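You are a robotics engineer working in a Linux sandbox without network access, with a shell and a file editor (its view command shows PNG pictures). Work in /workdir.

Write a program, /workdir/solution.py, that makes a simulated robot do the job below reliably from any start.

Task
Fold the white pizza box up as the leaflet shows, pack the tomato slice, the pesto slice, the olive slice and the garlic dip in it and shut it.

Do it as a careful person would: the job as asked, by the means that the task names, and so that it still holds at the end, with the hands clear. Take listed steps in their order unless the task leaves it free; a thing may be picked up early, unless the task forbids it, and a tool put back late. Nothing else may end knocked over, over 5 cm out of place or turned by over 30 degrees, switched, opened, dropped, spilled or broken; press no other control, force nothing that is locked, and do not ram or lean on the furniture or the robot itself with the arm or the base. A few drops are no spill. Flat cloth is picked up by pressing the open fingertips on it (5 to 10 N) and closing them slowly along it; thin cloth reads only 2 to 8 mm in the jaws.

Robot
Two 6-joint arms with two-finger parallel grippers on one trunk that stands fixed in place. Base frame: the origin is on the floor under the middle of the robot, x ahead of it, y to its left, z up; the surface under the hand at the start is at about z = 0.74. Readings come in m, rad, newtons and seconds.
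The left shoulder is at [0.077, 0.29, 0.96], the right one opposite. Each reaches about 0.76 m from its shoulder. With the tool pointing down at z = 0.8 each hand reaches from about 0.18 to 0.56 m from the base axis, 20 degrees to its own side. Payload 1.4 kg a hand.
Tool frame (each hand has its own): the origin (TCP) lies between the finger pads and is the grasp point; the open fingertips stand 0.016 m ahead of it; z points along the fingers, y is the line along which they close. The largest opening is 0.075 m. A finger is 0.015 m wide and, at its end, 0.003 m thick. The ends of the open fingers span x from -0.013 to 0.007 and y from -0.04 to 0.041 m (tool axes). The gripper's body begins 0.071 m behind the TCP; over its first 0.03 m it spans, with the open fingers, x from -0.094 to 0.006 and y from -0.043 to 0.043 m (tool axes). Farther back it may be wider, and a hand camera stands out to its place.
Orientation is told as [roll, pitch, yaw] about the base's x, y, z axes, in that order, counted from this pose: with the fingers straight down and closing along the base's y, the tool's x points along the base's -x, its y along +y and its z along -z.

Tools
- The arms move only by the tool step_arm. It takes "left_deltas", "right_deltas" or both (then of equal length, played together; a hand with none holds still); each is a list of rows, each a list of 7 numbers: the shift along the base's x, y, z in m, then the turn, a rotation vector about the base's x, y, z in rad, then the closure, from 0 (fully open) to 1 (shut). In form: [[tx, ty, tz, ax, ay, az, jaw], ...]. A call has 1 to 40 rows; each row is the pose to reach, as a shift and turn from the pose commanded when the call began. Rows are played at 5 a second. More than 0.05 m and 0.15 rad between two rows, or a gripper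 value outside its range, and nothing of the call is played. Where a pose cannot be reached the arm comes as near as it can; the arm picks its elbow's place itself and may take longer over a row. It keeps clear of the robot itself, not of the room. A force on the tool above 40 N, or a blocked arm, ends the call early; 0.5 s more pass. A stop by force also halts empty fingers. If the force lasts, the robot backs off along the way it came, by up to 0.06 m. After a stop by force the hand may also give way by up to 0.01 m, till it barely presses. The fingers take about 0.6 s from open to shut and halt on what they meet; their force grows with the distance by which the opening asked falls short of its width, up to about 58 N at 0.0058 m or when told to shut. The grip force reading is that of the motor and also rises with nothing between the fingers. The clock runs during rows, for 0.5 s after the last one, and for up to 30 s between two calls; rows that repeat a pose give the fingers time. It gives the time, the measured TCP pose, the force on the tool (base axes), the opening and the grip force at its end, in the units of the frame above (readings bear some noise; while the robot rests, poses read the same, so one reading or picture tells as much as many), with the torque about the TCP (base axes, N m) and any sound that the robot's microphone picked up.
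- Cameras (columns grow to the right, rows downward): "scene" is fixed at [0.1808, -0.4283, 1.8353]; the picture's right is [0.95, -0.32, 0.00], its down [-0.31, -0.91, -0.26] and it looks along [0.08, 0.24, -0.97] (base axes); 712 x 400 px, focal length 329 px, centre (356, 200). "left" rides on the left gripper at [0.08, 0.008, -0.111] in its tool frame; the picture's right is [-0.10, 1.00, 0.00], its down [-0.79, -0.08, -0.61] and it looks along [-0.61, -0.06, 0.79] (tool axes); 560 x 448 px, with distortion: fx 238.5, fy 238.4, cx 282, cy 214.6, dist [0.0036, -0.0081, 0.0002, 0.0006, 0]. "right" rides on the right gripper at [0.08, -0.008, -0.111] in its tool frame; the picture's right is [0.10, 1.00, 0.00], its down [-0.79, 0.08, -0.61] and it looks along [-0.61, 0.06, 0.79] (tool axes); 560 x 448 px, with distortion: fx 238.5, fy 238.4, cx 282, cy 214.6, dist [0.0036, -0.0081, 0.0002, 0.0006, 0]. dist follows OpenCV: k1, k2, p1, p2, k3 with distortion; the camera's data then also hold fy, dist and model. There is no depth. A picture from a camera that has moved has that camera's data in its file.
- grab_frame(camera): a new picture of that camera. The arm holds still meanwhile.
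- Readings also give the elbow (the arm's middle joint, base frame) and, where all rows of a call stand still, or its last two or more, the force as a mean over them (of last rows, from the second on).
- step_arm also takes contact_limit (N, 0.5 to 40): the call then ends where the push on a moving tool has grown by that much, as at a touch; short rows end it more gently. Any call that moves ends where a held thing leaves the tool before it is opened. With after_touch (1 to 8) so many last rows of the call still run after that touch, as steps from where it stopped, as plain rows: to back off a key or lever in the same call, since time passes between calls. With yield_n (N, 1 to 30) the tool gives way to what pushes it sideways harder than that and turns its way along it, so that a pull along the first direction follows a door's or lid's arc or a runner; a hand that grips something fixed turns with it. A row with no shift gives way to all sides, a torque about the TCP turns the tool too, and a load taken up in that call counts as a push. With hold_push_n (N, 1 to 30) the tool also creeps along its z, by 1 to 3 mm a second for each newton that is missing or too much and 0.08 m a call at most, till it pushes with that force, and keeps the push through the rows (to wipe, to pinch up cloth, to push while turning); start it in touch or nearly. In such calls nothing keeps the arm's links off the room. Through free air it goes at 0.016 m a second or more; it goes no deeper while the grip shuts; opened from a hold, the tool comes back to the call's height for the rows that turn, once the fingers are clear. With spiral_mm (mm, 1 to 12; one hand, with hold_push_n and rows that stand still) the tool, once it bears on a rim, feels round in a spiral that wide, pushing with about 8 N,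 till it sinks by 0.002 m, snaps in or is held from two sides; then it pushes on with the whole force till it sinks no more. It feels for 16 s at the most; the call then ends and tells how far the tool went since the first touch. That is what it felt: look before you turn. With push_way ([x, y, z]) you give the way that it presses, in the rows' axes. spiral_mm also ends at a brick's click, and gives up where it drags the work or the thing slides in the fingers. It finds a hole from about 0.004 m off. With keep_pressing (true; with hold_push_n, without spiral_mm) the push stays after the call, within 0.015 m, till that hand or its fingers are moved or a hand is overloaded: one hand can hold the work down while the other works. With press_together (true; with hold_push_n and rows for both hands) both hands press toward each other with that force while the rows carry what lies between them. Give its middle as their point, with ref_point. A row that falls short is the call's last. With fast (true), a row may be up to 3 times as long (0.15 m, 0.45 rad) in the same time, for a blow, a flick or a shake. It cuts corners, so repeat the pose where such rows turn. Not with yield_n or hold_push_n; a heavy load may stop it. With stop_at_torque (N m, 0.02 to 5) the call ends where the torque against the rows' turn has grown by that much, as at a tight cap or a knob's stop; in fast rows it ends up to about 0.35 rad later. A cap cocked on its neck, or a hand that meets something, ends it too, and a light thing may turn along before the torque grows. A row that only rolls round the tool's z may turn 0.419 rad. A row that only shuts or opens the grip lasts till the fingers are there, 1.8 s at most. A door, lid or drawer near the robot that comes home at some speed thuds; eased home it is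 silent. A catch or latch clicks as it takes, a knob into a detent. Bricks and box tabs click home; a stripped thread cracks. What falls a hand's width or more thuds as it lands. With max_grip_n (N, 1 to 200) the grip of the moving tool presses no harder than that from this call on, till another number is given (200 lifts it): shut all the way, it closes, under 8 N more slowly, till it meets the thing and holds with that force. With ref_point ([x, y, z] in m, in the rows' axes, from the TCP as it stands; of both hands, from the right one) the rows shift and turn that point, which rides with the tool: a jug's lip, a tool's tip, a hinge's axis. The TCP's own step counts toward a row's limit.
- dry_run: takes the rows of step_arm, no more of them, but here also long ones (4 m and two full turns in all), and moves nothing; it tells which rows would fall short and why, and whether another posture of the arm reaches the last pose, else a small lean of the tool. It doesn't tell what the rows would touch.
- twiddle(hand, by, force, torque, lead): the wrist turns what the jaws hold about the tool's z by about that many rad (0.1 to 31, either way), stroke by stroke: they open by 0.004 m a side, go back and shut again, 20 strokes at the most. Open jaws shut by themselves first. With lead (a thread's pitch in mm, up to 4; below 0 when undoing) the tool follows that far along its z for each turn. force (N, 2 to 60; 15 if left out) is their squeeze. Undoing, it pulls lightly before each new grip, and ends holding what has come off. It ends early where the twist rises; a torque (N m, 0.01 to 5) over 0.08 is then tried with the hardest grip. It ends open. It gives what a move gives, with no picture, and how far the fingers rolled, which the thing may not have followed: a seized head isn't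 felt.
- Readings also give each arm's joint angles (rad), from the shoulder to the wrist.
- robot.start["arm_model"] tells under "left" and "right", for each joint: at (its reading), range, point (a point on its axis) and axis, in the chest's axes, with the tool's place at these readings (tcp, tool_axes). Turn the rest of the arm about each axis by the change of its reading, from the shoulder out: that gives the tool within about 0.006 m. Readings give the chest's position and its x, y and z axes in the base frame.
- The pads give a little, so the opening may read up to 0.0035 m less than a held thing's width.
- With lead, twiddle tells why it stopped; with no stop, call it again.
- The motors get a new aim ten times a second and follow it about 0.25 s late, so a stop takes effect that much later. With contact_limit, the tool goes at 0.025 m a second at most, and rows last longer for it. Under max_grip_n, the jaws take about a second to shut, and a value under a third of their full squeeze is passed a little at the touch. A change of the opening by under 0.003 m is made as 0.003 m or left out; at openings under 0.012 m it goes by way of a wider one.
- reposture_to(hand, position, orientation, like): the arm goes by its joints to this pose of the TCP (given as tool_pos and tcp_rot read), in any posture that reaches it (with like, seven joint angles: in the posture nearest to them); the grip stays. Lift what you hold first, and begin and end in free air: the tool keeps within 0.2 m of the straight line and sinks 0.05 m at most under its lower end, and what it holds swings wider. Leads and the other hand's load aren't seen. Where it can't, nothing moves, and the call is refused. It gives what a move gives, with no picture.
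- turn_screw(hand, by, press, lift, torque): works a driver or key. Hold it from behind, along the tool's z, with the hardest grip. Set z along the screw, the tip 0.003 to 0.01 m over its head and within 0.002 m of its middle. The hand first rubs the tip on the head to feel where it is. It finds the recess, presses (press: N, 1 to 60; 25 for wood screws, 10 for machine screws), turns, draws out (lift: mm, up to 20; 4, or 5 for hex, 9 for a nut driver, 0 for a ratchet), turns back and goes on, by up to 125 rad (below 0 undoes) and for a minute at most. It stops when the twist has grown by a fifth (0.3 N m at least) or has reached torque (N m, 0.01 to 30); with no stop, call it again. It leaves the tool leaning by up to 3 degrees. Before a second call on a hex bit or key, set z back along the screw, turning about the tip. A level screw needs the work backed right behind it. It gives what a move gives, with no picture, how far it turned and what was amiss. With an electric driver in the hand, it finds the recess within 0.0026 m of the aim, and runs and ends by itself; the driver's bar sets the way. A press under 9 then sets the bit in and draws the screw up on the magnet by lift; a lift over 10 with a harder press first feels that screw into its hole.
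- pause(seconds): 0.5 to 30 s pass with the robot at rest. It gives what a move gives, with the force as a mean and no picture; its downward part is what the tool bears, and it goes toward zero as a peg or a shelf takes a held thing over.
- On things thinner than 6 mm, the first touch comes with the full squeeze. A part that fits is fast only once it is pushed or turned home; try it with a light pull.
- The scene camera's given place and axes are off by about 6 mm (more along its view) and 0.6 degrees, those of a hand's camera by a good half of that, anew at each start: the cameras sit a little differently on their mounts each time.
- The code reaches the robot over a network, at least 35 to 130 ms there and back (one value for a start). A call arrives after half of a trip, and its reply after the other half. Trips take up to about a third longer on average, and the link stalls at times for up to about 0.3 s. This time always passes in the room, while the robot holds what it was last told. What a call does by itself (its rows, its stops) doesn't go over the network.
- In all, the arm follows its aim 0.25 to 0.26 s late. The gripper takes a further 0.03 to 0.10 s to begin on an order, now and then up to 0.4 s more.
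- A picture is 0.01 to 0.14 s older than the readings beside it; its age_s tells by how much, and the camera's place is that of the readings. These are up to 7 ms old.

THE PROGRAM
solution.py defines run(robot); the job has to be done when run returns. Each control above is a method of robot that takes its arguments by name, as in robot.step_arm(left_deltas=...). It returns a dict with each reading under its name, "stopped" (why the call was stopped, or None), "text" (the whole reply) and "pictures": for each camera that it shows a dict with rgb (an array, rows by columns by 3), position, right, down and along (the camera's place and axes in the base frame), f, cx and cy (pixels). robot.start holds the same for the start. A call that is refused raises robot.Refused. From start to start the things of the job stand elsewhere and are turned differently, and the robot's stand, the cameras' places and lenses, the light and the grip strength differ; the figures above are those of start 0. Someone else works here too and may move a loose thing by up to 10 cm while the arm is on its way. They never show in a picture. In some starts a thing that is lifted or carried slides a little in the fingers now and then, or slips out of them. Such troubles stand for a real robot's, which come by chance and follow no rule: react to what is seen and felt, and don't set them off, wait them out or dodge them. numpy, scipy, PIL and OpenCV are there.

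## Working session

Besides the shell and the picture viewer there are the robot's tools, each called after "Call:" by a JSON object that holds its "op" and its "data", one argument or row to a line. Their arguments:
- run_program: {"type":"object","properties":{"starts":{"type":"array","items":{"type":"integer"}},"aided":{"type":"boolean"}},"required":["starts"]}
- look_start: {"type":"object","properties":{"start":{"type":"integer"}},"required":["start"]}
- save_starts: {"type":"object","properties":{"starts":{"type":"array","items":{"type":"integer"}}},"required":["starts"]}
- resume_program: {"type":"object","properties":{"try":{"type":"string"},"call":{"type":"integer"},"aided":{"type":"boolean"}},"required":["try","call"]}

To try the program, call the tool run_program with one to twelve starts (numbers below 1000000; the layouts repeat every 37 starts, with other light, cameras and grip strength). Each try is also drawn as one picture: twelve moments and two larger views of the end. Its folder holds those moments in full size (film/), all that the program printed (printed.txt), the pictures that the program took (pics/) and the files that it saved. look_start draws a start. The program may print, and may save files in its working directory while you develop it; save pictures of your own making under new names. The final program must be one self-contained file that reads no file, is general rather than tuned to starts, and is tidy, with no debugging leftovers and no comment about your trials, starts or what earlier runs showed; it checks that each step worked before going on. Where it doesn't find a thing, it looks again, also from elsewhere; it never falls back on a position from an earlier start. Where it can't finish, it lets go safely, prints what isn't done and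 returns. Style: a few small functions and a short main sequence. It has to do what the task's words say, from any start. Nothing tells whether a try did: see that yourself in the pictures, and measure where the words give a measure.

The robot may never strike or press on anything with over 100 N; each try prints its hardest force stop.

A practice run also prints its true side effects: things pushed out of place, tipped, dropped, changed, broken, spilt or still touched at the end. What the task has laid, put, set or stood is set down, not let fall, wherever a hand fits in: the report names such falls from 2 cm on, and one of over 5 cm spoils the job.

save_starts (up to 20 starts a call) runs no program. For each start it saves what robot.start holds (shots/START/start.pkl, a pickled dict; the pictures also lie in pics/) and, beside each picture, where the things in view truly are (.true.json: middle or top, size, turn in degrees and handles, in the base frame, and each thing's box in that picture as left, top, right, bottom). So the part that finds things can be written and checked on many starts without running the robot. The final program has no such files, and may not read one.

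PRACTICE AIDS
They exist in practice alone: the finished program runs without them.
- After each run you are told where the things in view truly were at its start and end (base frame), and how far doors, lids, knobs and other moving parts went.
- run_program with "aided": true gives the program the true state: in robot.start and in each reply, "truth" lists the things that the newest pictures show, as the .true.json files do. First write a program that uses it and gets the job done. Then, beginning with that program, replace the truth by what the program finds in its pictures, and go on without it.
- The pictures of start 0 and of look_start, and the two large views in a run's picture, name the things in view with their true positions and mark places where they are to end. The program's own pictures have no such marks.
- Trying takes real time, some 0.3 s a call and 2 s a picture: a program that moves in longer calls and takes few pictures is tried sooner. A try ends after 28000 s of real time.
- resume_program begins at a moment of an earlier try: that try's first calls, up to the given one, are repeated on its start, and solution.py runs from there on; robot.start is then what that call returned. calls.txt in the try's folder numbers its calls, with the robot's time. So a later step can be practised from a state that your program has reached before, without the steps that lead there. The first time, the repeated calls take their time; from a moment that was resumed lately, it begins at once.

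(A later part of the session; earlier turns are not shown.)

```bash
cd /workdir && cat src/a_arm.py
```

```text
"""Folds the pizza box, packs the three slices and the dip, and shuts the lid.

Lengths are in mm, angles in degrees unless named otherwise, forces in N.
The box frame has its origin under the middle of the floor panel, Y toward the
front wall and X to the side that is farther from the robot.
"""
from collections import namedtuple
from contextlib import suppress

import cv2
import numpy as np
from scipy.ndimage import map_coordinates
from scipy.spatial.distance import cdist
from scipy.spatial.transform import Rotation

X, Y, Z = np.eye(3)
TABLE = 740.0
HANDS = ("left", "right")
DOWN = np.diag([-1.0, 1.0, -1.0])


class Failed(Exception):
    """A step cannot be finished."""


def spin(vector):
    """Rotation matrix of a rotation vector in rad."""
    return cv2.Rodrigues(np.asarray(vector, float))[0]


def turn(axis, degrees):
    return spin(np.multiply(axis, np.radians(degrees)))


def between(start, end):
    """Rotation vector in rad that takes one orientation to another."""
    return Rotation.from_matrix(end @ start.T).as_rotvec()


def sin(degrees):
    return np.sin(np.radians(degrees))


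def cos(degrees):
    return np.cos(np.radians(degrees))


def unit(vector):
    return vector / (np.linalg.norm(vector, axis=-1, keepdims=True) + 1e-12)


# ---------------------------------------------------------------- the arms

SHOULDER = {"left": np.array([60.0, 300, 960]), "right": np.array([60.0, -300, 960])}
UPPER, FORE, WRIST, ELBOW_BEND = 264.0, 252.2, 74.0, 0.2403
WRIST_TO_TCP = np.array([44.0, 0, 166.3])
JOINT_LIMIT = np.array([2.5, 2.059, 3.054, 1.536, 1.536, 2.059])
STIFFNESS = np.array([360, 360, 360, 14, 14, 10]) * 1e3      # of the joints, N mm per rad
FLEX = np.array([0, 0.5, 1.2, 9, 9, 0]) * 1e-6               # bending the motors do not read, rad per N mm
TIP, OPEN, FULL_GRIP = 15.5, 75.0, 200
PLATE_FRONT, PLATE_BOTTOM = 180, 815                         # the room that the robot keeps round its own plate

# A place for the hand: tool point `at` is at `point` and pushes on what it touches with `push`.
Aim = namedtuple("Aim", "point rot gap at push", defaults=(OPEN, (0, 0, TIP), (0, 0, 0)))


def joints(hand, pos, rot):
    """Joint angles in rad for a TCP pose, and how far (rad) they keep from their limits."""
    wrist = pos - rot @ WRIST_TO_TCP - SHOULDER[hand]
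    azimuth = np.arctan2(wrist[1], wrist[0])
    local = spin(-azimuth * Z) @ rot
    pitch = np.arctan2(local[0, 2], local[2, 2]) % (2 * np.pi)
    side = np.arcsin(np.clip(local[1, 2], -1, 1))
    rest = (spin(pitch * Y) @ spin(-side * X)).T @ local
    out = np.hypot(*wrist[:2]) - 20 - WRIST * np.sin(pitch)
    up = wrist[2] - WRIST * np.cos(pitch)
    span = np.hypot(out, up)
    elbow = np.arccos(np.clip((span ** 2 - UPPER ** 2 - FORE ** 2) / (2 * UPPER * FORE), -1, 1))
    lift = np.arctan2(out, up) - np.arctan2(FORE * np.sin(elbow), UPPER + FORE * np.cos(elbow))
    q = np.array([azimuth, lift, elbow + ELBOW_BEND, pitch - lift - elbow - ELBOW_BEND, side,
                  np.arctan2(rest[1, 0], rest[0, 0])])
    return q, min((UPPER + FORE - span) / 100, *(JOINT_LIMIT - abs(q)))


def links(hand, q):
    """TCP pose, and a point on each joint's axis and its direction."""
    base = spin(q[0] * Z)
    shoulder = SHOULDER[hand] + base @ (20 * X)
    elbow = shoulder + base @ spin(q[1] * Y) @ (UPPER * Z)
    knuckle = elbow + base @ spin((q[1] + q[2] - ELBOW_BEND) * Y) @ (FORE * Z)
    pitched = base @ spin(q[1:4].sum() * Y)
    wrist = knuckle + pitched @ (WRIST * Z)
    rot = pitched @ spin(-q[4] * X) @ spin(q[5] * Z)
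    points = np.array([SHOULDER[hand], shoulder, elbow, knuckle, wrist, wrist])
    axes = np.array([Z, base @ Y, base @ Y, base @ Y, -pitched @ X, rot @ Z])
    return wrist + rot @ WRIST_TO_TCP, rot, points, axes


def torques(hand, q, point=(0, 0, 0), force=(0, 0, 0)):
    """Joint torques in N mm from the arm's weight, and from a force on the tool."""
    _, rot, points, axes = links(hand, q)

    def moments(place, load):
        return np.sum(np.cross(place - points, load) * axes, axis=1)

    masses = ((2, 1.5, points[1:3].mean(0)), (3, 1.5, points[2:4].mean(0)), (4, 0.4, points[4]),
              (5, 0.8, points[4] + rot @ (10, 0, 80)))
    weight = sum(moments(place, -9.8 * mass * Z) * (np.arange(6) < upto) for upto, mass, place in masses)
    return weight, moments(point, force)


def true_pose(hand, q, fault):
    """Where the TCP is when the motors read q; fault holds joint offsets, base tilt and a shift."""
    pos, rot, _, _ = links(hand, q + fault[:6] + FLEX * torques(hand, q)[0])
    tilt = spin(fault[6:9])
    return SHOULDER[hand] + tilt @ (pos - SHOULDER[hand]) + fault[9:12], tilt @ rot


def hand_points(gap):
    """Points on the gripper and its camera, in the tool frame."""
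    points = [(x, y, z) for x in np.linspace(-94, 6, 5) for y in (-45, 0, 45) for z in (-71, -101)]
    points += [(x, y, z) for x in (-73, -44, -15, 30) for y in (-25, 25) for z in (-130, -180)]
    points += [(x, y, z) for x in (65, 100) for y in (-22, 22) for z in (-105, -135)]
    for z, back, thick in ((0, -20, 7), (-22, -40, 13), (-39, -60, 19), (-54, -94, 24)):
        points += [(x, s * (gap / 2 + thick), z) for x in (back, back / 2, 6) for s in (1, -1)]
    return np.array(points, float)


def hand_at(aim):
    return aim.point + (hand_points(aim.gap) - aim.at) @ aim.rot.T


def arm_balls(hand, q, gap):
    """Centres and radii of balls that fill the arm and mark the hand."""
    pos, rot, points, _ = links(hand, q)
    spine = np.vstack([points[1:5], pos + rot @ (-44, 0, -110)])
    centres = np.vstack([np.linspace(a, b, count) for a, b, count in zip(spine, spine[1:], (8, 8, 3, 3))])
    fingers = pos + np.vstack([hand_points(gap), (0, 0, TIP)]) @ rot.T
    return np.vstack([centres, fingers]), np.r_[np.full(len(centres), 40), np.full(len(fingers), 5)]


def read_pose(reply, hand):
    return (np.multiply(reply[hand + "_tool_pos"], 1000),
            Rotation.from_euler("xyz", reply[hand + "_tcp_rot"]).as_matrix() @ DOWN)


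class Arm:
    """Moves one hand to true places, allowing for its faults and for the give of its joints."""

    def __init__(self, robot, hand, fault):
        self.robot, self.hand, self.fault = robot, hand, fault
        self.reply = robot.start
        self.ordered = read_pose(robot.start, hand)
        self.ordered_gap, self.grip, self.clicks = OPEN, FULL_GRIP, 0
        self.trim = np.zeros(3)      # what a close look showed the tool to be off by, here

    @property
    def gap(self):
        return self.reply[self.hand + "_finger_gap"] * 1000

    @property
    def force(self):
        return np.array(self.reply[self.hand + "_force"])

    def where(self, at=(0, 0, TIP)):
        """True place of a tool point, and the tool's orientation."""
        pos, rot = true_pose(self.hand, joints(self.hand, *read_pose(self.reply, self.hand))[0], self.fault)
        return pos + self.trim + rot @ at, rot

    def order_for(self, aim):
        """Joint angles to order for an aim, their margin to the arm's limits, and the angles that will be read."""
        tilt = spin(-self.fault[6:9])
        pos = aim.point - aim.rot @ aim.at - self.fault[9:12] - self.trim
        q, margin = joints(self.hand, SHOULDER[self.hand] + tilt @ (pos - SHOULDER[self.hand]), tilt @ aim.rot)
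        weight, load = torques(self.hand, q, aim.point, aim.push)
        read = q - self.fault[:6] - FLEX * (weight - load)
        order = read + load / STIFFNESS
        return order, min(margin, *(JOINT_LIMIT - abs(order)), order[2] - ELBOW_BEND - 0.1), read

    def miss(self, aim):
        """How far the tool point lies from its aim."""
        (pos, rot), (due, due_rot, _, _) = read_pose(self.reply, self.hand), links(self.hand, self.order_for(aim)[2])
        return pos - due + (rot - due_rot) @ aim.at

    def margin(self, aims):
        """How well the aims keep from the joints' limits (rad) and from the robot's plate (100 mm)."""
        points = np.vstack([hand_at(aim) for aim in aims])
        return min(np.maximum(points[:, 0] - PLATE_FRONT, PLATE_BOTTOM - points[:, 2]).min() / 100,
                   *(self.order_for(aim)[1] for aim in aims))

    def poses_to(self, start, q, speed):
        """Poses from start to the joint angles q: straight, or by the joints where the turn is large or the line out of reach."""
        end, q0 = links(self.hand, q)[:2], joints(self.hand, *start)[0]
        shift, swing = end[0] - start[0], between(start[1], end[1])
        count = int(max(np.linalg.norm(shift) * 5 / speed, np.linalg.norm(swing) / min(0.14, speed / 700))) + 1
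        line = [(start[0] + shift * (i + 1) / count, spin(swing * (i + 1) / count) @ start[1]) for i in range(count)]
        if abs(q - q0)[[0, 4, 5]].max() < 0.6 and all(joints(self.hand, *pose)[1] > 0.01 for pose in line[:-1]):
            return line
        count = int(max(count - 1, abs(q - q0).sum() / 0.145, np.linalg.norm(shift) / 30)) + 1
        return [links(self.hand, q0 + (q - q0) * (i + 1) / count)[:2] for i in range(count)]

    def move(self, aims, speed=220, wait=0.0, grip=None):
        """Goes through the aims at speed mm/s and rests wait seconds; False if it was stopped.

        A limit on the grip's force lasts till the fingers have been opened.
        """
        self.grip = grip or (self.grip if self.ordered_gap < 30 else FULL_GRIP)
        steps = [(self.ordered, self.ordered_gap)]
        for aim in aims:
            q, margin, _ = self.order_for(aim)
            if margin < 0:
                raise Failed(f"the {self.hand} arm does not reach {np.round(aim.point)}")
            poses = self.poses_to(steps[-1][0], q, speed)
            steps += zip(poses, np.linspace(steps[-1][1], aim.gap, len(poses) + 1)[1:])
        steps = steps[1:] + steps[-1:] * round(wait * 5)
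        return all(self.play(steps[i:i + 40]) for i in range(0, len(steps), 40))

    def play(self, steps):
        start = self.ordered
        rows = [np.r_[(pos - start[0]) / 1000, between(start[1], rot), np.clip(1 - gap / OPEN, 0, 1)].tolist()
                for (pos, rot), gap in steps]
        try:
            self.reply = self.robot.step_arm(**{self.hand + "_deltas": rows}, max_grip_n=self.grip)
        except self.robot.Refused as refusal:
            raise Failed(f"a move was refused: {refusal}") from refusal
        self.ordered, self.ordered_gap = steps[-1]
        self.clicks += str(self.reply.get("heard")).count("click")
        short = "out of reach" in self.reply["text"]
        if short or self.reply["stopped"]:
            self.ordered = read_pose(self.reply, self.hand)
        if short:
            raise Failed(f"the {self.hand} arm falls short of its aim")
        return not self.reply["stopped"]
```

```bash
cd /workdir && for s in 14 18 19 8; do echo "### $s"; sed -n '1,/== clear_table/p' runs/074_start$s/printed.txt | cut -c1-400; done; cat lg.sh
```

```text
### 14
tom 0.26 moved [-1.9  0.1] err [4.  4.7] tom 0.27 moved [-0.1 -0.4] err [3.9 4.3] (15, 0, 0) gap 44/2
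gar 0.27 moved [2.8 1.2] err [6.9 5.5] gar 0.22 moved [1.1 0. ] err [7.9 5.5] (15, 0, 0) gap 50/6
pes 0.22 moved [-4.3  1.7] err [ 4.4 12.1] pes 0.17 moved [-0.3 -1.8] err [ 4.1 10.3] (42, 0, 0) gap 43/3
slid [-69.2  10.6   0. ] [-67.4  -3.5   1. ] | g12/0 F1,-1,0 box434,-385,-5 
oli 0.26 moved [-0.1  0.3] err [ 1.7 11.3] oli 0.22 moved [0.6 2.3] err [ 2.3 13.6] (15, 0, 8) gap 43/4
== clear_table call 104 t 281
### 18
pes 0.13 moved [ 1.6 -1. ] err [ 2.1 -0.9] pes 0.04 moved [-0.9  0.1] err [ 1.2 -0.8] (-15, 15, 8) gap 43/4
oli 0.28 moved [-1.9  1.5] err [ 3.2 -0.3] oli 0.22 moved [-1.2 -0.4] err [ 2.  -0.7] (15, 0, 0) gap 41/6
tom 0.23 moved [ 0.4 -1.8] err [ 1.7 -2.5] tom 0.15 moved [ 2.4 -0.9] err [ 4.1 -3.4] (0, 0, 0) gap 42/5
gar 0.27 moved [ 0.2 -1.8] err [ 3.  -3.5] gar 0.27 moved [-0.2 -0. ] err [ 2.7 -3.6] (15, 0, 0) gap 50/3
== clear_table call 79 t 196
### 19
oli 0.27 moved [0.3 0.9] err [-2.1  3.3] oli 0.26 moved [-0.3  2.9] err [-2.4  6.2] (42, 0, -8) gap 44/3
[! 38  5 (left hand): LEFT] oli 0.29 moved [ 0.6 -1.7] err [-0.1  3.1] oli 0.25 moved [-2.6 -1.1] err [-2.7  2. ] (42, 0, 0) gap 41/5
pes 0.25 moved [-0.1  0.3] err [-2.1  2.3] pes 0.25 moved [-0.4  0.9] err [-2.5  3.2] (15, 0, 0) gap 44/4
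gar 0.26 moved [0.6 1. ] err [-0.3  2.7] gar 0.27 moved [-0.1  0.3] err [-0.4  3. ] (15, 0, 0) gap 50/5
== clear_table call 75 t 174
### 8
oli 0.25 moved [-0.4 -1.6] err [2.9 0.3] oli 0.23 moved [-0.6  0. ] err [2.4 0.3] (15, 0, 0) gap 41/6
pes 0.28 moved [ 1.2 -0.5] err [4.4 0.5] pes 0.27 moved [-0.5 -0.6] err [ 3.9 -0.1] (15, 0, 0) gap 41/5
== clear_table call 54 t 133
#!/bin/bash
# compact log: lg.sh RUN [from-tag]
for d in $(eval ls -d /workdir/runs/$1); do echo "### ${d##*/}"; grep -v '^=====' $d/printed.txt | python3 -c "
import sys,re
t=sys.stdin.read(); tag='$2'
if tag and tag in t: t=t[t.index(tag):]
out=[];cur=''
for l in t.split('\n'):
    m=re.match(r'(?:\{.*?\} )*(far side|near side|wall top|flap|far wing|near wing) -?\d+ \(.*?gap \S+ (.*?)top \d+ is (\S+) (.*?)-> (\S+) \| (\S+)',l)
    if m: cur+=' %s%s/%s%s'%('!' if m[2] else '',m[3],m[6],'(%s)'%m[5] if m[6]=='nan' or abs(float(m[5])-float(m[6]))>5 else ''); continue
    if l.startswith('=='): p=l.split(); print('%s @%s%s'%(p[1][-12:],p[3],cur)); cur=''; continue
    l=re.sub(r' box-?\d+,-?\d+,-?\d+','',l); l=re.sub(r' +',' ',l)
    cur+=' ¦ '+l[:230]
print(cur)
"; done
```

```bash
cd /workdir && ls runs/074_start14/pics | wc -l; ls runs/074_start14/pics | tail -40 | tr '\n' ' '; grep -n "def outline" -A14 src/*.py; cat mont.py; sed -n '80,106p' runs/074_start14/calls.txt | tr '\n' ';'
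```

```text
370
722_left.json 722_left.png 728_left.json 728_left.png 731_left.json 731_left.png 733_left.json 733_left.png 739_left.json 739_left.png 741_left.json 741_left.png 743_left.json 743_left.png 749_left.json 749_left.png 751_left.json 751_left.png 754_left.json 754_left.png 760_left.json 760_left.png 766_left.json 766_left.png 771_left.json 771_left.png 774_left.json 774_left.png 776_left.json 776_left.png 782_left.json 782_left.png 788_left.json 788_left.png 793_left.json 793_left.png 810_right.json 810_right.png 812_right.json 812_right.png src/c_see.py:106:        def outlines(state):
src/c_see.py-107-            error = state[MOUNT[hand]]
src/c_see.py-108-            return np.array([project(picture, offset + error[:3], spin(error[3:]) @ facing, FINGER * (1, s, 1))
src/c_see.py-109-                             for s in (1, -1)])
src/c_see.py-110-
src/c_see.py-111-        misses = []
src/c_see.py-112-        for outline in outlines(self.state):
src/c_see.py-113-            x, y = np.round(outline[2]).astype(int) - (16, 8)
src/c_see.py-114-            shape = cv2.fillPoly(np.ones((256, 256), np.float32), [np.int32((outline - (x, y) + 0.5) * 8)], 0)
src/c_see.py-115-            window = light[y - 25:y + 57, x - 25:x + 57]
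src/c_see.py-116-            match = cv2.matchTemplate(np.minimum(window, 0.5 * (np.median(window) + window.min())),
src/c_see.py-117-                                      cv2.resize(shape, (32, 32), interpolation=cv2.INTER_AREA), cv2.TM_CCOEFF_NORMED)
src/c_see.py-118-            v, u = np.add(np.unravel_index(match[1:-1, 1:-1].argmax(), (49, 49)), 1)
src/c_see.py-119-            if match[v, u] < 0.8:
src/c_see.py-120-                return
--
src/d_find.py:45:def outline(name, grown=0):
src/d_find.py-46-    """Corners of a piece of food; a slice lies along its own y axis."""
src/d_find.py-47-    if name == DIP:
src/d_find.py-48-        return (25.5 + grown) * np.c_[cos(np.arange(0, 360, 15)), sin(np.arange(0, 360, 15))]
src/d_find.py-49-    return np.array(whole([(25 + grown, 57.5 + grown), (25 + grown, -57.5 - grown)]))
src/d_find.py-50-
src/d_find.py-51-
src/d_find.py-52-def colours(rgb):
src/d_find.py-53-    """Hue (0 is yellow, 90 red) and saturation."""
src/d_find.py-54-    red, green, blue = np.moveaxis(np.log(rgb + 4), -1, 0)
src/d_find.py-55-    return np.degrees(np.arctan2(red - green, green - blue)), np.hypot(red - green, green - blue)
src/d_find.py-56-
src/d_find.py-57-
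src/d_find.py-58-def ramp(values, middle, width):
src/d_find.py-59-    return np.clip((values - middle) / width + 0.5, 0, 1)
import sys,cv2,numpy as np
out=sys.argv[1]; cols=int(sys.argv[2]); sc=float(sys.argv[3]); fs=sys.argv[4:]
ims=[]
for f in fs:
    im=cv2.imread(f); im=cv2.resize(im,None,fx=sc,fy=sc,interpolation=cv2.INTER_CUBIC if sc>1 else cv2.INTER_AREA)
    cv2.putText(im,f.split('/')[-1],(3,14),0,0.5,(0,0,255),1); ims.append(im)
H=max(i.shape[0] for i in ims);W=max(i.shape[1] for i in ims)
rows=(len(ims)+cols-1)//cols
M=np.zeros((rows*H,cols*W,3),np.uint8)
for k,i in enumerate(ims): M[k//cols*H:k//cols*H+i.shape[0],k%cols*W:k%cols*W+i.shape[1]]=i
cv2.imwrite(out,M)
80 213.2 s step_arm;81 217.8 s step_arm;82 222.3 s step_arm;83 223.5 s step_arm;84 224.7 s step_arm;85 226.9 s step_arm;86 227.8 s step_arm;87 236.6 s step_arm;88 242.4 s step_arm;89 244.4 s step_arm;90 245.4 s step_arm;91 245.5 s grab_frame;92 253.7 s step_arm;93 253.9 s grab_frame;94 255.1 s step_arm;95 256.2 s step_arm;96 256.3 s grab_frame;97 257.9 s step_arm;98 262.6 s step_arm;99 265.9 s step_arm;100 267.6 s step_arm;101 274.8 s step_arm;102 275.8 s step_arm;103 275.9 s grab_frame;104 281.4 s step_arm;105 283.3 s step_arm;106 283.4 s grab_frame;
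```

```bash
cd /workdir && ls runs/074_start14/pics/*.png | sed 's/.*\///' | tr '\n' ' ' | cut -c1-900; echo; ls runs/074_start18/pics/*.png | sed 's/.*\///' | tr '\n' ' '| cut -c1-400
```

```text
000_left.png 000_right.png 000_scene.png 002_left.png 003_right.png 004_scene.png 010_right.png 014_right.png 017_right.png 021_right.png 024_right.png 027_right.png 033_left.png 036_left.png 039_left.png 042_left.png 044_left.png 047_left.png 051_left.png 054_left.png 057_left.png 060_left.png 063_left.png 065_left.png 068_left.png 071_left.png 074_left.png 076_left.png 087_left.png 090_left.png 101_left.png 103_left.png 117_left.png 120_left.png 123_left.png 131_left.png 135_right.png 142_right.png 144_right.png 147_right.png 158_right.png 162_right.png 164_right.png 174_right.png 178_right.png 182_right.png 190_right.png 194_right.png 197_right.png 207_right.png 209_right.png 211_right.png 222_right.png 225_right.png 227_right.png 236_right.png 238_right.png 241_right.png 250_right.png 252_right.png 254_right.png 264_right.png 266_right.png 269_right.png 276_right.png 278_right.png 28

000_left.png 000_right.png 000_scene.png 002_left.png 003_right.png 004_scene.png 008_right.png 011_right.png 015_right.png 018_right.png 021_right.png 025_left.png 028_left.png 031_left.png 034_left.png 038_left.png 041_left.png 044_left.png 047_left.png 049_left.png 052_left.png 064_left.png 066_left.png 077_left.png 080_left.png 091_left.png 093_left.png 105_right.png 116_right.png 118_right.pn
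```

```bash
cd /workdir && P=runs/074_start14/pics; python3 mont.py v/m.png 3 0.8 $P/087_left.png $P/103_left.png $P/117_left.png $P/120_left.png $P/123_left.png $P/131_left.png $P/766_left.png $P/774_left.png $P/776_left.png
```

```text
(no output)
```

View /workdir/v/m.png

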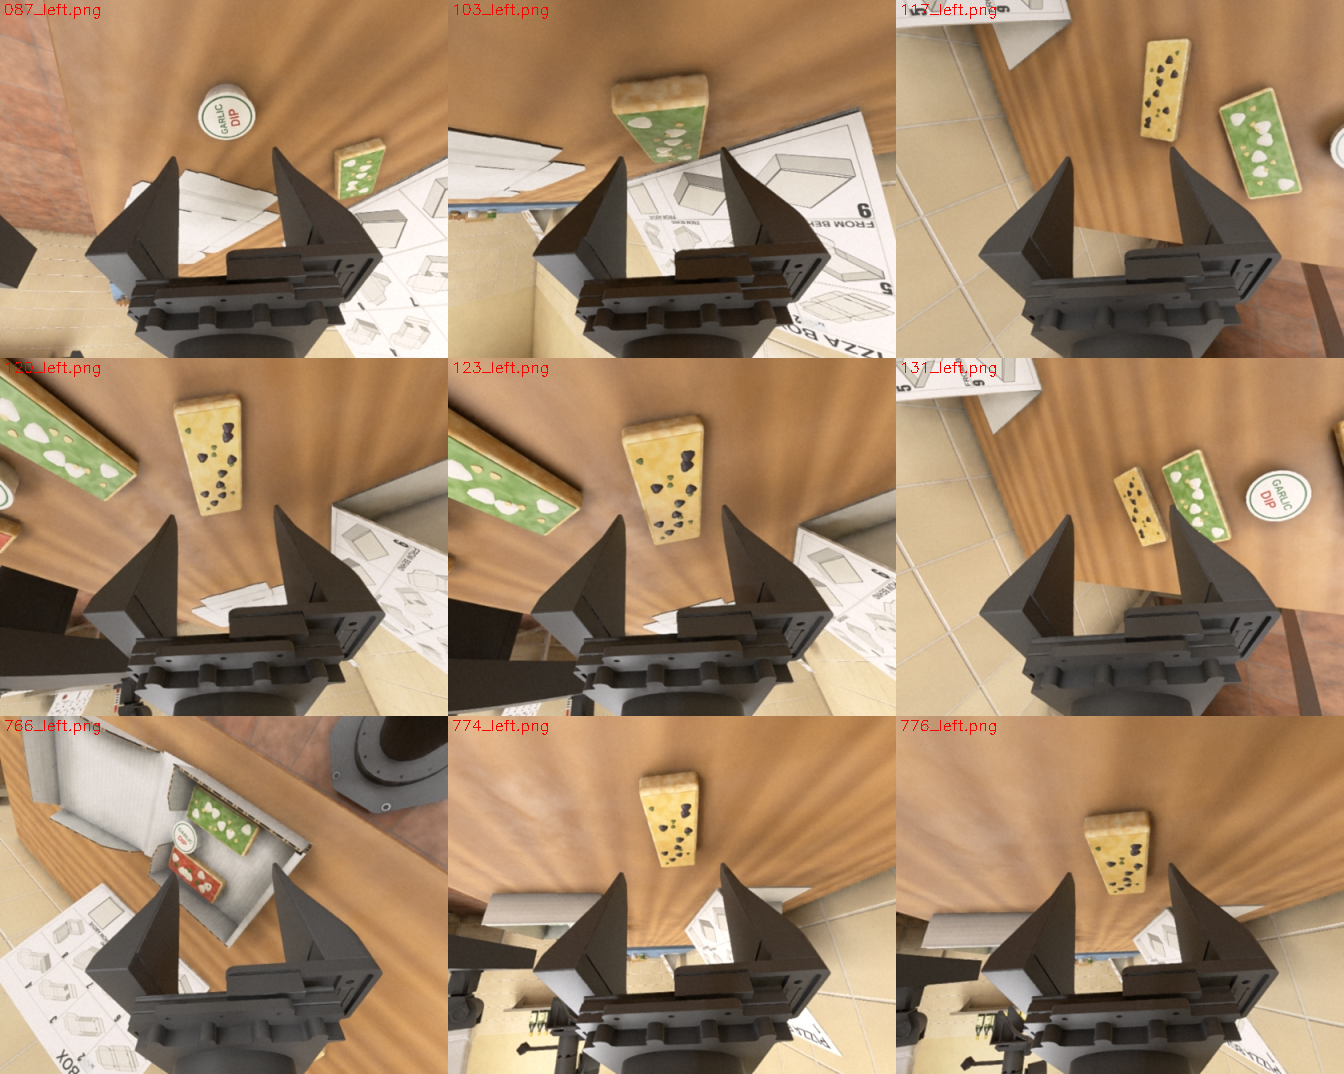

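```bash
cd /workdir && cat src/e_job.py src/m_main.py; sed -n '/== packpestos/,$p' runs/074_start8/printed.txt | cut -c1-600
```

```text
# ---------------------------------------------------------------- working at the box

REST = {"left": np.array([290.0, 330, 940]), "right": np.array([290.0, -400, 940])}


def facing(heading, lean=(0, 0, 0)):
    """Tool orientation: the camera looks toward heading, the hand leans along the vector lean (degrees long)."""
    return spin(np.radians(np.cross(Z, lean))) @ turn(Z, heading) @ DOWN


def other(hand):
    return HANDS[hand == "left"]


def bearing(hand, target):
    return np.degrees(np.arctan2(*(target - SHOULDER[hand])[1::-1]))


class Job:
    """The robot's two arms, and what is known of the box and of the food."""

    def __init__(self, robot):
        self.robot, self.sight, self.foods = robot, Sight(robot), {}
        self.arms = {hand: Arm(robot, hand, self.sight.state[FAULT[hand]]) for hand in HANDS}
        reply = robot.pause(seconds=0.5)
        for hand, arm in self.arms.items():
            arm.reply, arm.ordered = reply, read_pose(reply, hand)
            picture = self.grab(hand)
            (eye, axes), (pos, rot) = told_pose(picture), arm.ordered
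            self.sight.mount[hand] = rot.T @ (eye - pos), rot.T @ axes
            self.sight.lens[hand] = dict(picture, clear=self.sight.clear_view(hand, picture))

    def grab(self, camera):
        return self.robot.grab_frame(camera=camera)["pictures"][camera]

    @property
    def place(self):
        return self.sight.state[PLACE].copy()

    @property
    def yaw(self):
        return self.sight.state[2]

    def way(self, x, y, z=0):
        """A direction of the box frame in the base frame."""
        return turn(Z, self.yaw) @ (x, y, z)

    def at(self, x, y, z=0):
        """A point of the box frame in the base frame."""
        return np.r_[self.sight.state[:2], TABLE] + self.way(x, y, z)

    def panel(self, name, angles={}):
        """Origin and axes of a panel's flat coordinates, were these creases at these angles."""
        origins, frames = panel_frames(self.place, [angles.get(other, self.sight.angle(other)) for other in NAMES])
        return origins[NAMES.index(name)], frames[NAMES.index(name)]

    def snap(self, hand, aim):
        self.travel(hand, aim)
        return self.grab(hand)

    def views(self, hand, target):
        """Aims in reach and in free air from which the hand's camera sees target."""
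        aims = [view_of(target, bearing(hand, target) + swing, pitch, side, distance) for swing in (-90, -45, 0, 45, 90)
                for pitch in (-15, 5, 25, 45) for side in (-30, 0, 30) for distance in (250, 310)]
        return [aim for aim in aims if self.arms[hand].margin([aim]) > 0.12 and self.room([aim]) > 45]

    def look(self, hand, names=()):
        """Updates the belief from the two views that tell most about the named creases, or from the next best."""
        origins, frames = panel_frames(self.sight.state[PLACE], self.sight.state[ANGLES])
        target = np.mean([origins[i] + frames[i] @ [*PANELS[NAMES[i]].corners.mean(0), 0]
                          for i in map(NAMES.index, names or ["floor"])], 0)
        aims = self.views(hand, target)
        told = np.array([self.sight.telling(self.sight.lens[hand], aim.point, aim.rot @ self.sight.mount[hand][1], names)
                         for aim in aims])
        for _ in range(3):
            known, pictures = 0, []
            for _ in range(2):
                best = np.argmin(np.sum(1 / (known + told + 2), 1))
                known = known + told[best]
                told[[np.linalg.norm(aim.point - aims[best].point) < 90 for aim in aims]] = 0
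                pictures.append(self.snap(hand, aims[best]))
            if self.sight.fit(hand, pictures):
                return
        raise Failed("the box is not to be seen")

    def approach(self, hand, aim):
        """Travels to an aim close over the box, and sees there by how much the fingertips are off."""
        arm, picture, expected = self.arms[hand], self.snap(hand, aim), self.place
        if self.sight.fit(hand, [picture], slack=4):
            slack, eye = self.sight.state[SLACK], self.sight.camera(hand, picture, self.sight.state)[0]
            arm.trim = slack[:3] + np.cross(slack[3:], arm.where()[0] - eye)
        if np.hypot(*(self.place - expected)[:2]) > 18:
            raise Failed("the box has been moved")

    def travel(self, hand, aim):
        """Brings the hand through free air to an aim, by the lowest way that is clear of the box."""
        arm = self.arms[hand]
        arm.trim = np.zeros(3)
        here = Aim(*arm.where(), arm.ordered_gap)
        tip = aim.point + aim.rot @ np.subtract(here.at, aim.at)
        there = aim._replace(point=tip, at=here.at, push=here.push)

        def room(way):
            poses = [arm.ordered]
            for stop in way:
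                poses += arm.poses_to(poses[-1], arm.order_for(stop)[0], 180)
            poses = [true_pose(hand, joints(hand, *pose)[0], arm.fault) for pose in poses]
            return self.room([Aim(*pose, max(here.gap, aim.gap), (0, 0, 0)) for pose in poses])

        def raised(stop, height, ahead=0):
            return stop._replace(point=np.maximum(stop.point, (ahead, -np.inf, TABLE + height)))

        ways = [[there]] + [[raised(here, height), raised(there, height), there] for height in (100, 150, 220, 300)]
        ways += [[raised(here, height), raised(here, height, ahead), raised(there, height, ahead), raised(there, height), there]
                 for height in (100, 150, 220) for ahead in (320, 370)]
        ways = [way for way in ways if arm.margin(way) > 0] or ways[:1]
        enough = min(25, self.room([here]) - 2, self.room([there]) - 2)
        arm.move(next((way for way in ways if room(way) >= enough), None) or max(ways, key=room), wait=0.2)
        if np.linalg.norm(arm.miss(there)) > 3:
            arm.ordered = read_pose(arm.reply, hand)
            arm.move([there], wait=0.2)

    def room(self, aims, besides=()):
        """Least distance of the hand, beyond its fingertips, from the table and from the box's panels."""
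        points = np.vstack([hand_at(aim) for aim in aims])
        frames = zip(PANELS.items(), *panel_frames(self.sight.state[PLACE], self.sight.state[ANGLES]))
        plate = np.maximum(points[:, 0] - PLATE_FRONT + 15, PLATE_BOTTOM - points[:, 2]).min()
        return min(points[:, 2].min() - TABLE, plate, *(distance_to(points, panel, origin, frame).min()
                                                        for (name, panel), origin, frame in frames if name not in besides))

    def apart(self, hand, aims, partner=None):
        """Least distance between an arm at these aims and the other arm, as it stands or at the aim partner."""
        second = self.arms[other(hand)]
        q = second.order_for(partner)[2] if partner else joints(second.hand, *read_pose(second.reply, second.hand))[0]
        centres, radii = arm_balls(second.hand, q, partner.gap if partner else second.gap)
        balls = [arm_balls(hand, self.arms[hand].order_for(aim)[2], aim.gap) for aim in aims]
        return min((cdist(centres, points) - radii[:, None] - sizes).min() for points, sizes in balls)

    def rest(self, hand):
        if np.linalg.norm(self.arms[hand].where()[0] - REST[hand]) > 15:
            self.travel(hand, Aim(REST[hand], facing(0)))

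    def let_go(self, hand):
        """Opens a hand that is down at the work, and lifts it off."""
        arm = self.arms[hand]
        point, rot = arm.where()
        arm.ordered, gap = read_pose(arm.reply, hand), min(OPEN, arm.gap + 20)
        ways = [[Aim(point, rot, gap)] * 4 + [Aim(point + way, rot, gap)] for way in (70 * Z, -70 * rot[:, 2], 20 * Z, 0)]
        if point[2] < TABLE + 110:
            arm.move(max(ways, key=lambda way: min(arm.margin(way), 0)), speed=80)

    def withdraw(self):
        for step in (self.let_go, self.rest):
            for hand in HANDS:
                with suppress(Failed):
                    step(hand)


def reachable(job, hand, target, rots, path):
    """The first of the orientations, leant toward the shoulder as need be, that keeps path(rot) well in reach."""
    inward = unit((SHOULDER[hand] - target) * (1, 1, 0))
    rots = [spin(np.radians(lean) * np.cross(Z, inward)) @ rot for lean in range(0, 41, 5) for rot in rots]
    return max(rots, key=lambda rot: min(job.arms[hand].margin(path(rot)), 0.12))


def view_of(target, heading, pitch, side, distance):
    """An aim from which a hand's camera sees target in the clear part of its picture."""
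    rot = facing(heading, turn(Z, heading) @ (-pitch, side, 0))
    return Aim(target - distance * rot @ unit(np.array([-0.3, 0, 1])), rot, at=(80, 0, -111))


def calibrate(job):
    """Finds the blank, then learns the faults of each arm from several views of it."""
    picture = job.grab("scene")
    score, job.sight.state[PLACE] = find_blank(job.sight.prepare("scene", picture), *told_pose(picture))
    job.sight.fit("scene", [picture])
    job.rest("left")
    for hand, spots in (("right", ((0, 60), (0, -120))), ("left", ((0, 150), (0, 100)))):
        arm, seen = job.arms[hand], 0
        for i, (swing, pitch, side) in enumerate(((0, 10, 0), (75, 0, 20), (-75, 10, -20), (0, 40, 0), (75, 25, -20), (-75, 30, 20))):
            target = job.at(*spots[i % 2])
            ahead = bearing(hand, target)
            for lean in range(0, 60, 10):
                aim = view_of(target, ahead + swing, pitch, 0, 270)
                tilt = turn(turn(Z, ahead) @ Y, -lean) @ turn(turn(Z, ahead) @ X, side)
                aim = aim._replace(point=target + tilt @ (aim.point - target), rot=tilt @ aim.rot)
                if arm.margin([aim]) > 0.15 and (aim.point + aim.rot @ (-80, 0, 127))[2] > TABLE + 60:
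                    picture = job.snap(hand, aim)
                    job.sight.fit(hand, [picture])
                    if seen < 3:
                        job.sight.learn_mount(hand, picture)
                    seen += 1
                    break
        job.rest(hand)


# ---------------------------------------------------------------- the job

STATION = np.array([386.0, -92, 2])           # where both hands reach all round the box


def bring_box(job):
    """Slides the box to where the next fold is made."""
    if min(job.sight.angle("far side"), job.sight.angle("near side")) > 80:
        job.rest("left")
        shift(job, STATION)
    else:
        drag(job)


def do(job, step, *details):
    """Does a step; after a mishap it clears the hands, finds the box anew and tries again."""
    for tries_left in (3, 2, 1, 0):
        try:
            if step is not clear_table:
                bring_box(job)
            step(job, *details)
            save(job, step.__name__ + ''.join(str(d)[:7].replace(' ', '') for d in details[:1]))
            return
        except Failed as mishap:
            note(job, f'MISHAP {mishap}')
            if not tries_left:
                raise
            job.withdraw()
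            job.sight.loosen(10, 3)
            job.look("right")


def run(robot):
    job = Job(robot)
    try:
        calibrate(job)
        do(job, clear_table)
        for side in ("far", "near"):
            do(job, crease, side + " side", 53.5, 153, 82)
        do(job, crease, "wall top", 57.5, 128, 11)
        for side in ("far", "near"):
            do(job, fold_front_ear, side)
        do(job, roll_front)
        do(job, fold_back_ears)
        do(job, crease, "flap", 45, 128, 78)
        for side in ("far", "near"):
            do(job, crease, side + " wing", 45, 145, 86.5)
        do(job, raise_lid)
        for name, place in zip([DIP, *SLICES], PLACES):
            do(job, pack, name, *place)
        do(job, shut_lid)
    except Failed as trouble:
        print("Not finished:", trouble)
    job.withdraw()
== packpestos call 519 t 1392
oli 0.26 moved [2.7 1. ] err [5.7 3. ] oli 0.24 moved [-0.3 -0.2] err [5.4 2.8] (30, -24, 0) gap 45/2
   seek left 32/215 -> 40/100 [ -17.8 -114.1    0.7]
{see 532 l 32/215 [ 38.  131.6   3.6]} [! 533  4 (left hand): LEFT]    seek left 2/177 -> 71/124 [ -26.4 -137.1   -2.4]
  in box -0.28 pull [ -16.5 -142.2] true [ 16 159   8  11   0]
oli 0.14 moved [-1.1  2.9] err [7.6 5.9] oli 0.12 moved [0.2 1.7] err [7.8 7.6] (30, -24, 0) gap 41/2
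  in box 0.18 pull [-1.6 -0.2] true [ 0 19 11  1  0]
== packolives call 559 t 1486
shifted [390.1 -90.2   2.8] | g75/0 F-4,0,1 box382,-96,2 
hold 1.3 tucked [-0.3  2.7  1.8] | nan 84 93 88 91 g0/44 F-1,-1,2 box382,-96,2 
push [-1.5 -5.1 -3. ] | nan 92 88 88 91 g0/44 F0,-1,16 box382,-95,2 
-> 90 92 | 90 92 88 88 91 g75/0 F1,0,0 box382,-95,2 
== shut_lid call 590 t 1584
========================================================================================================================================================================================================================================================================================================================================================================================================================================================================================================================================================================================================================
```

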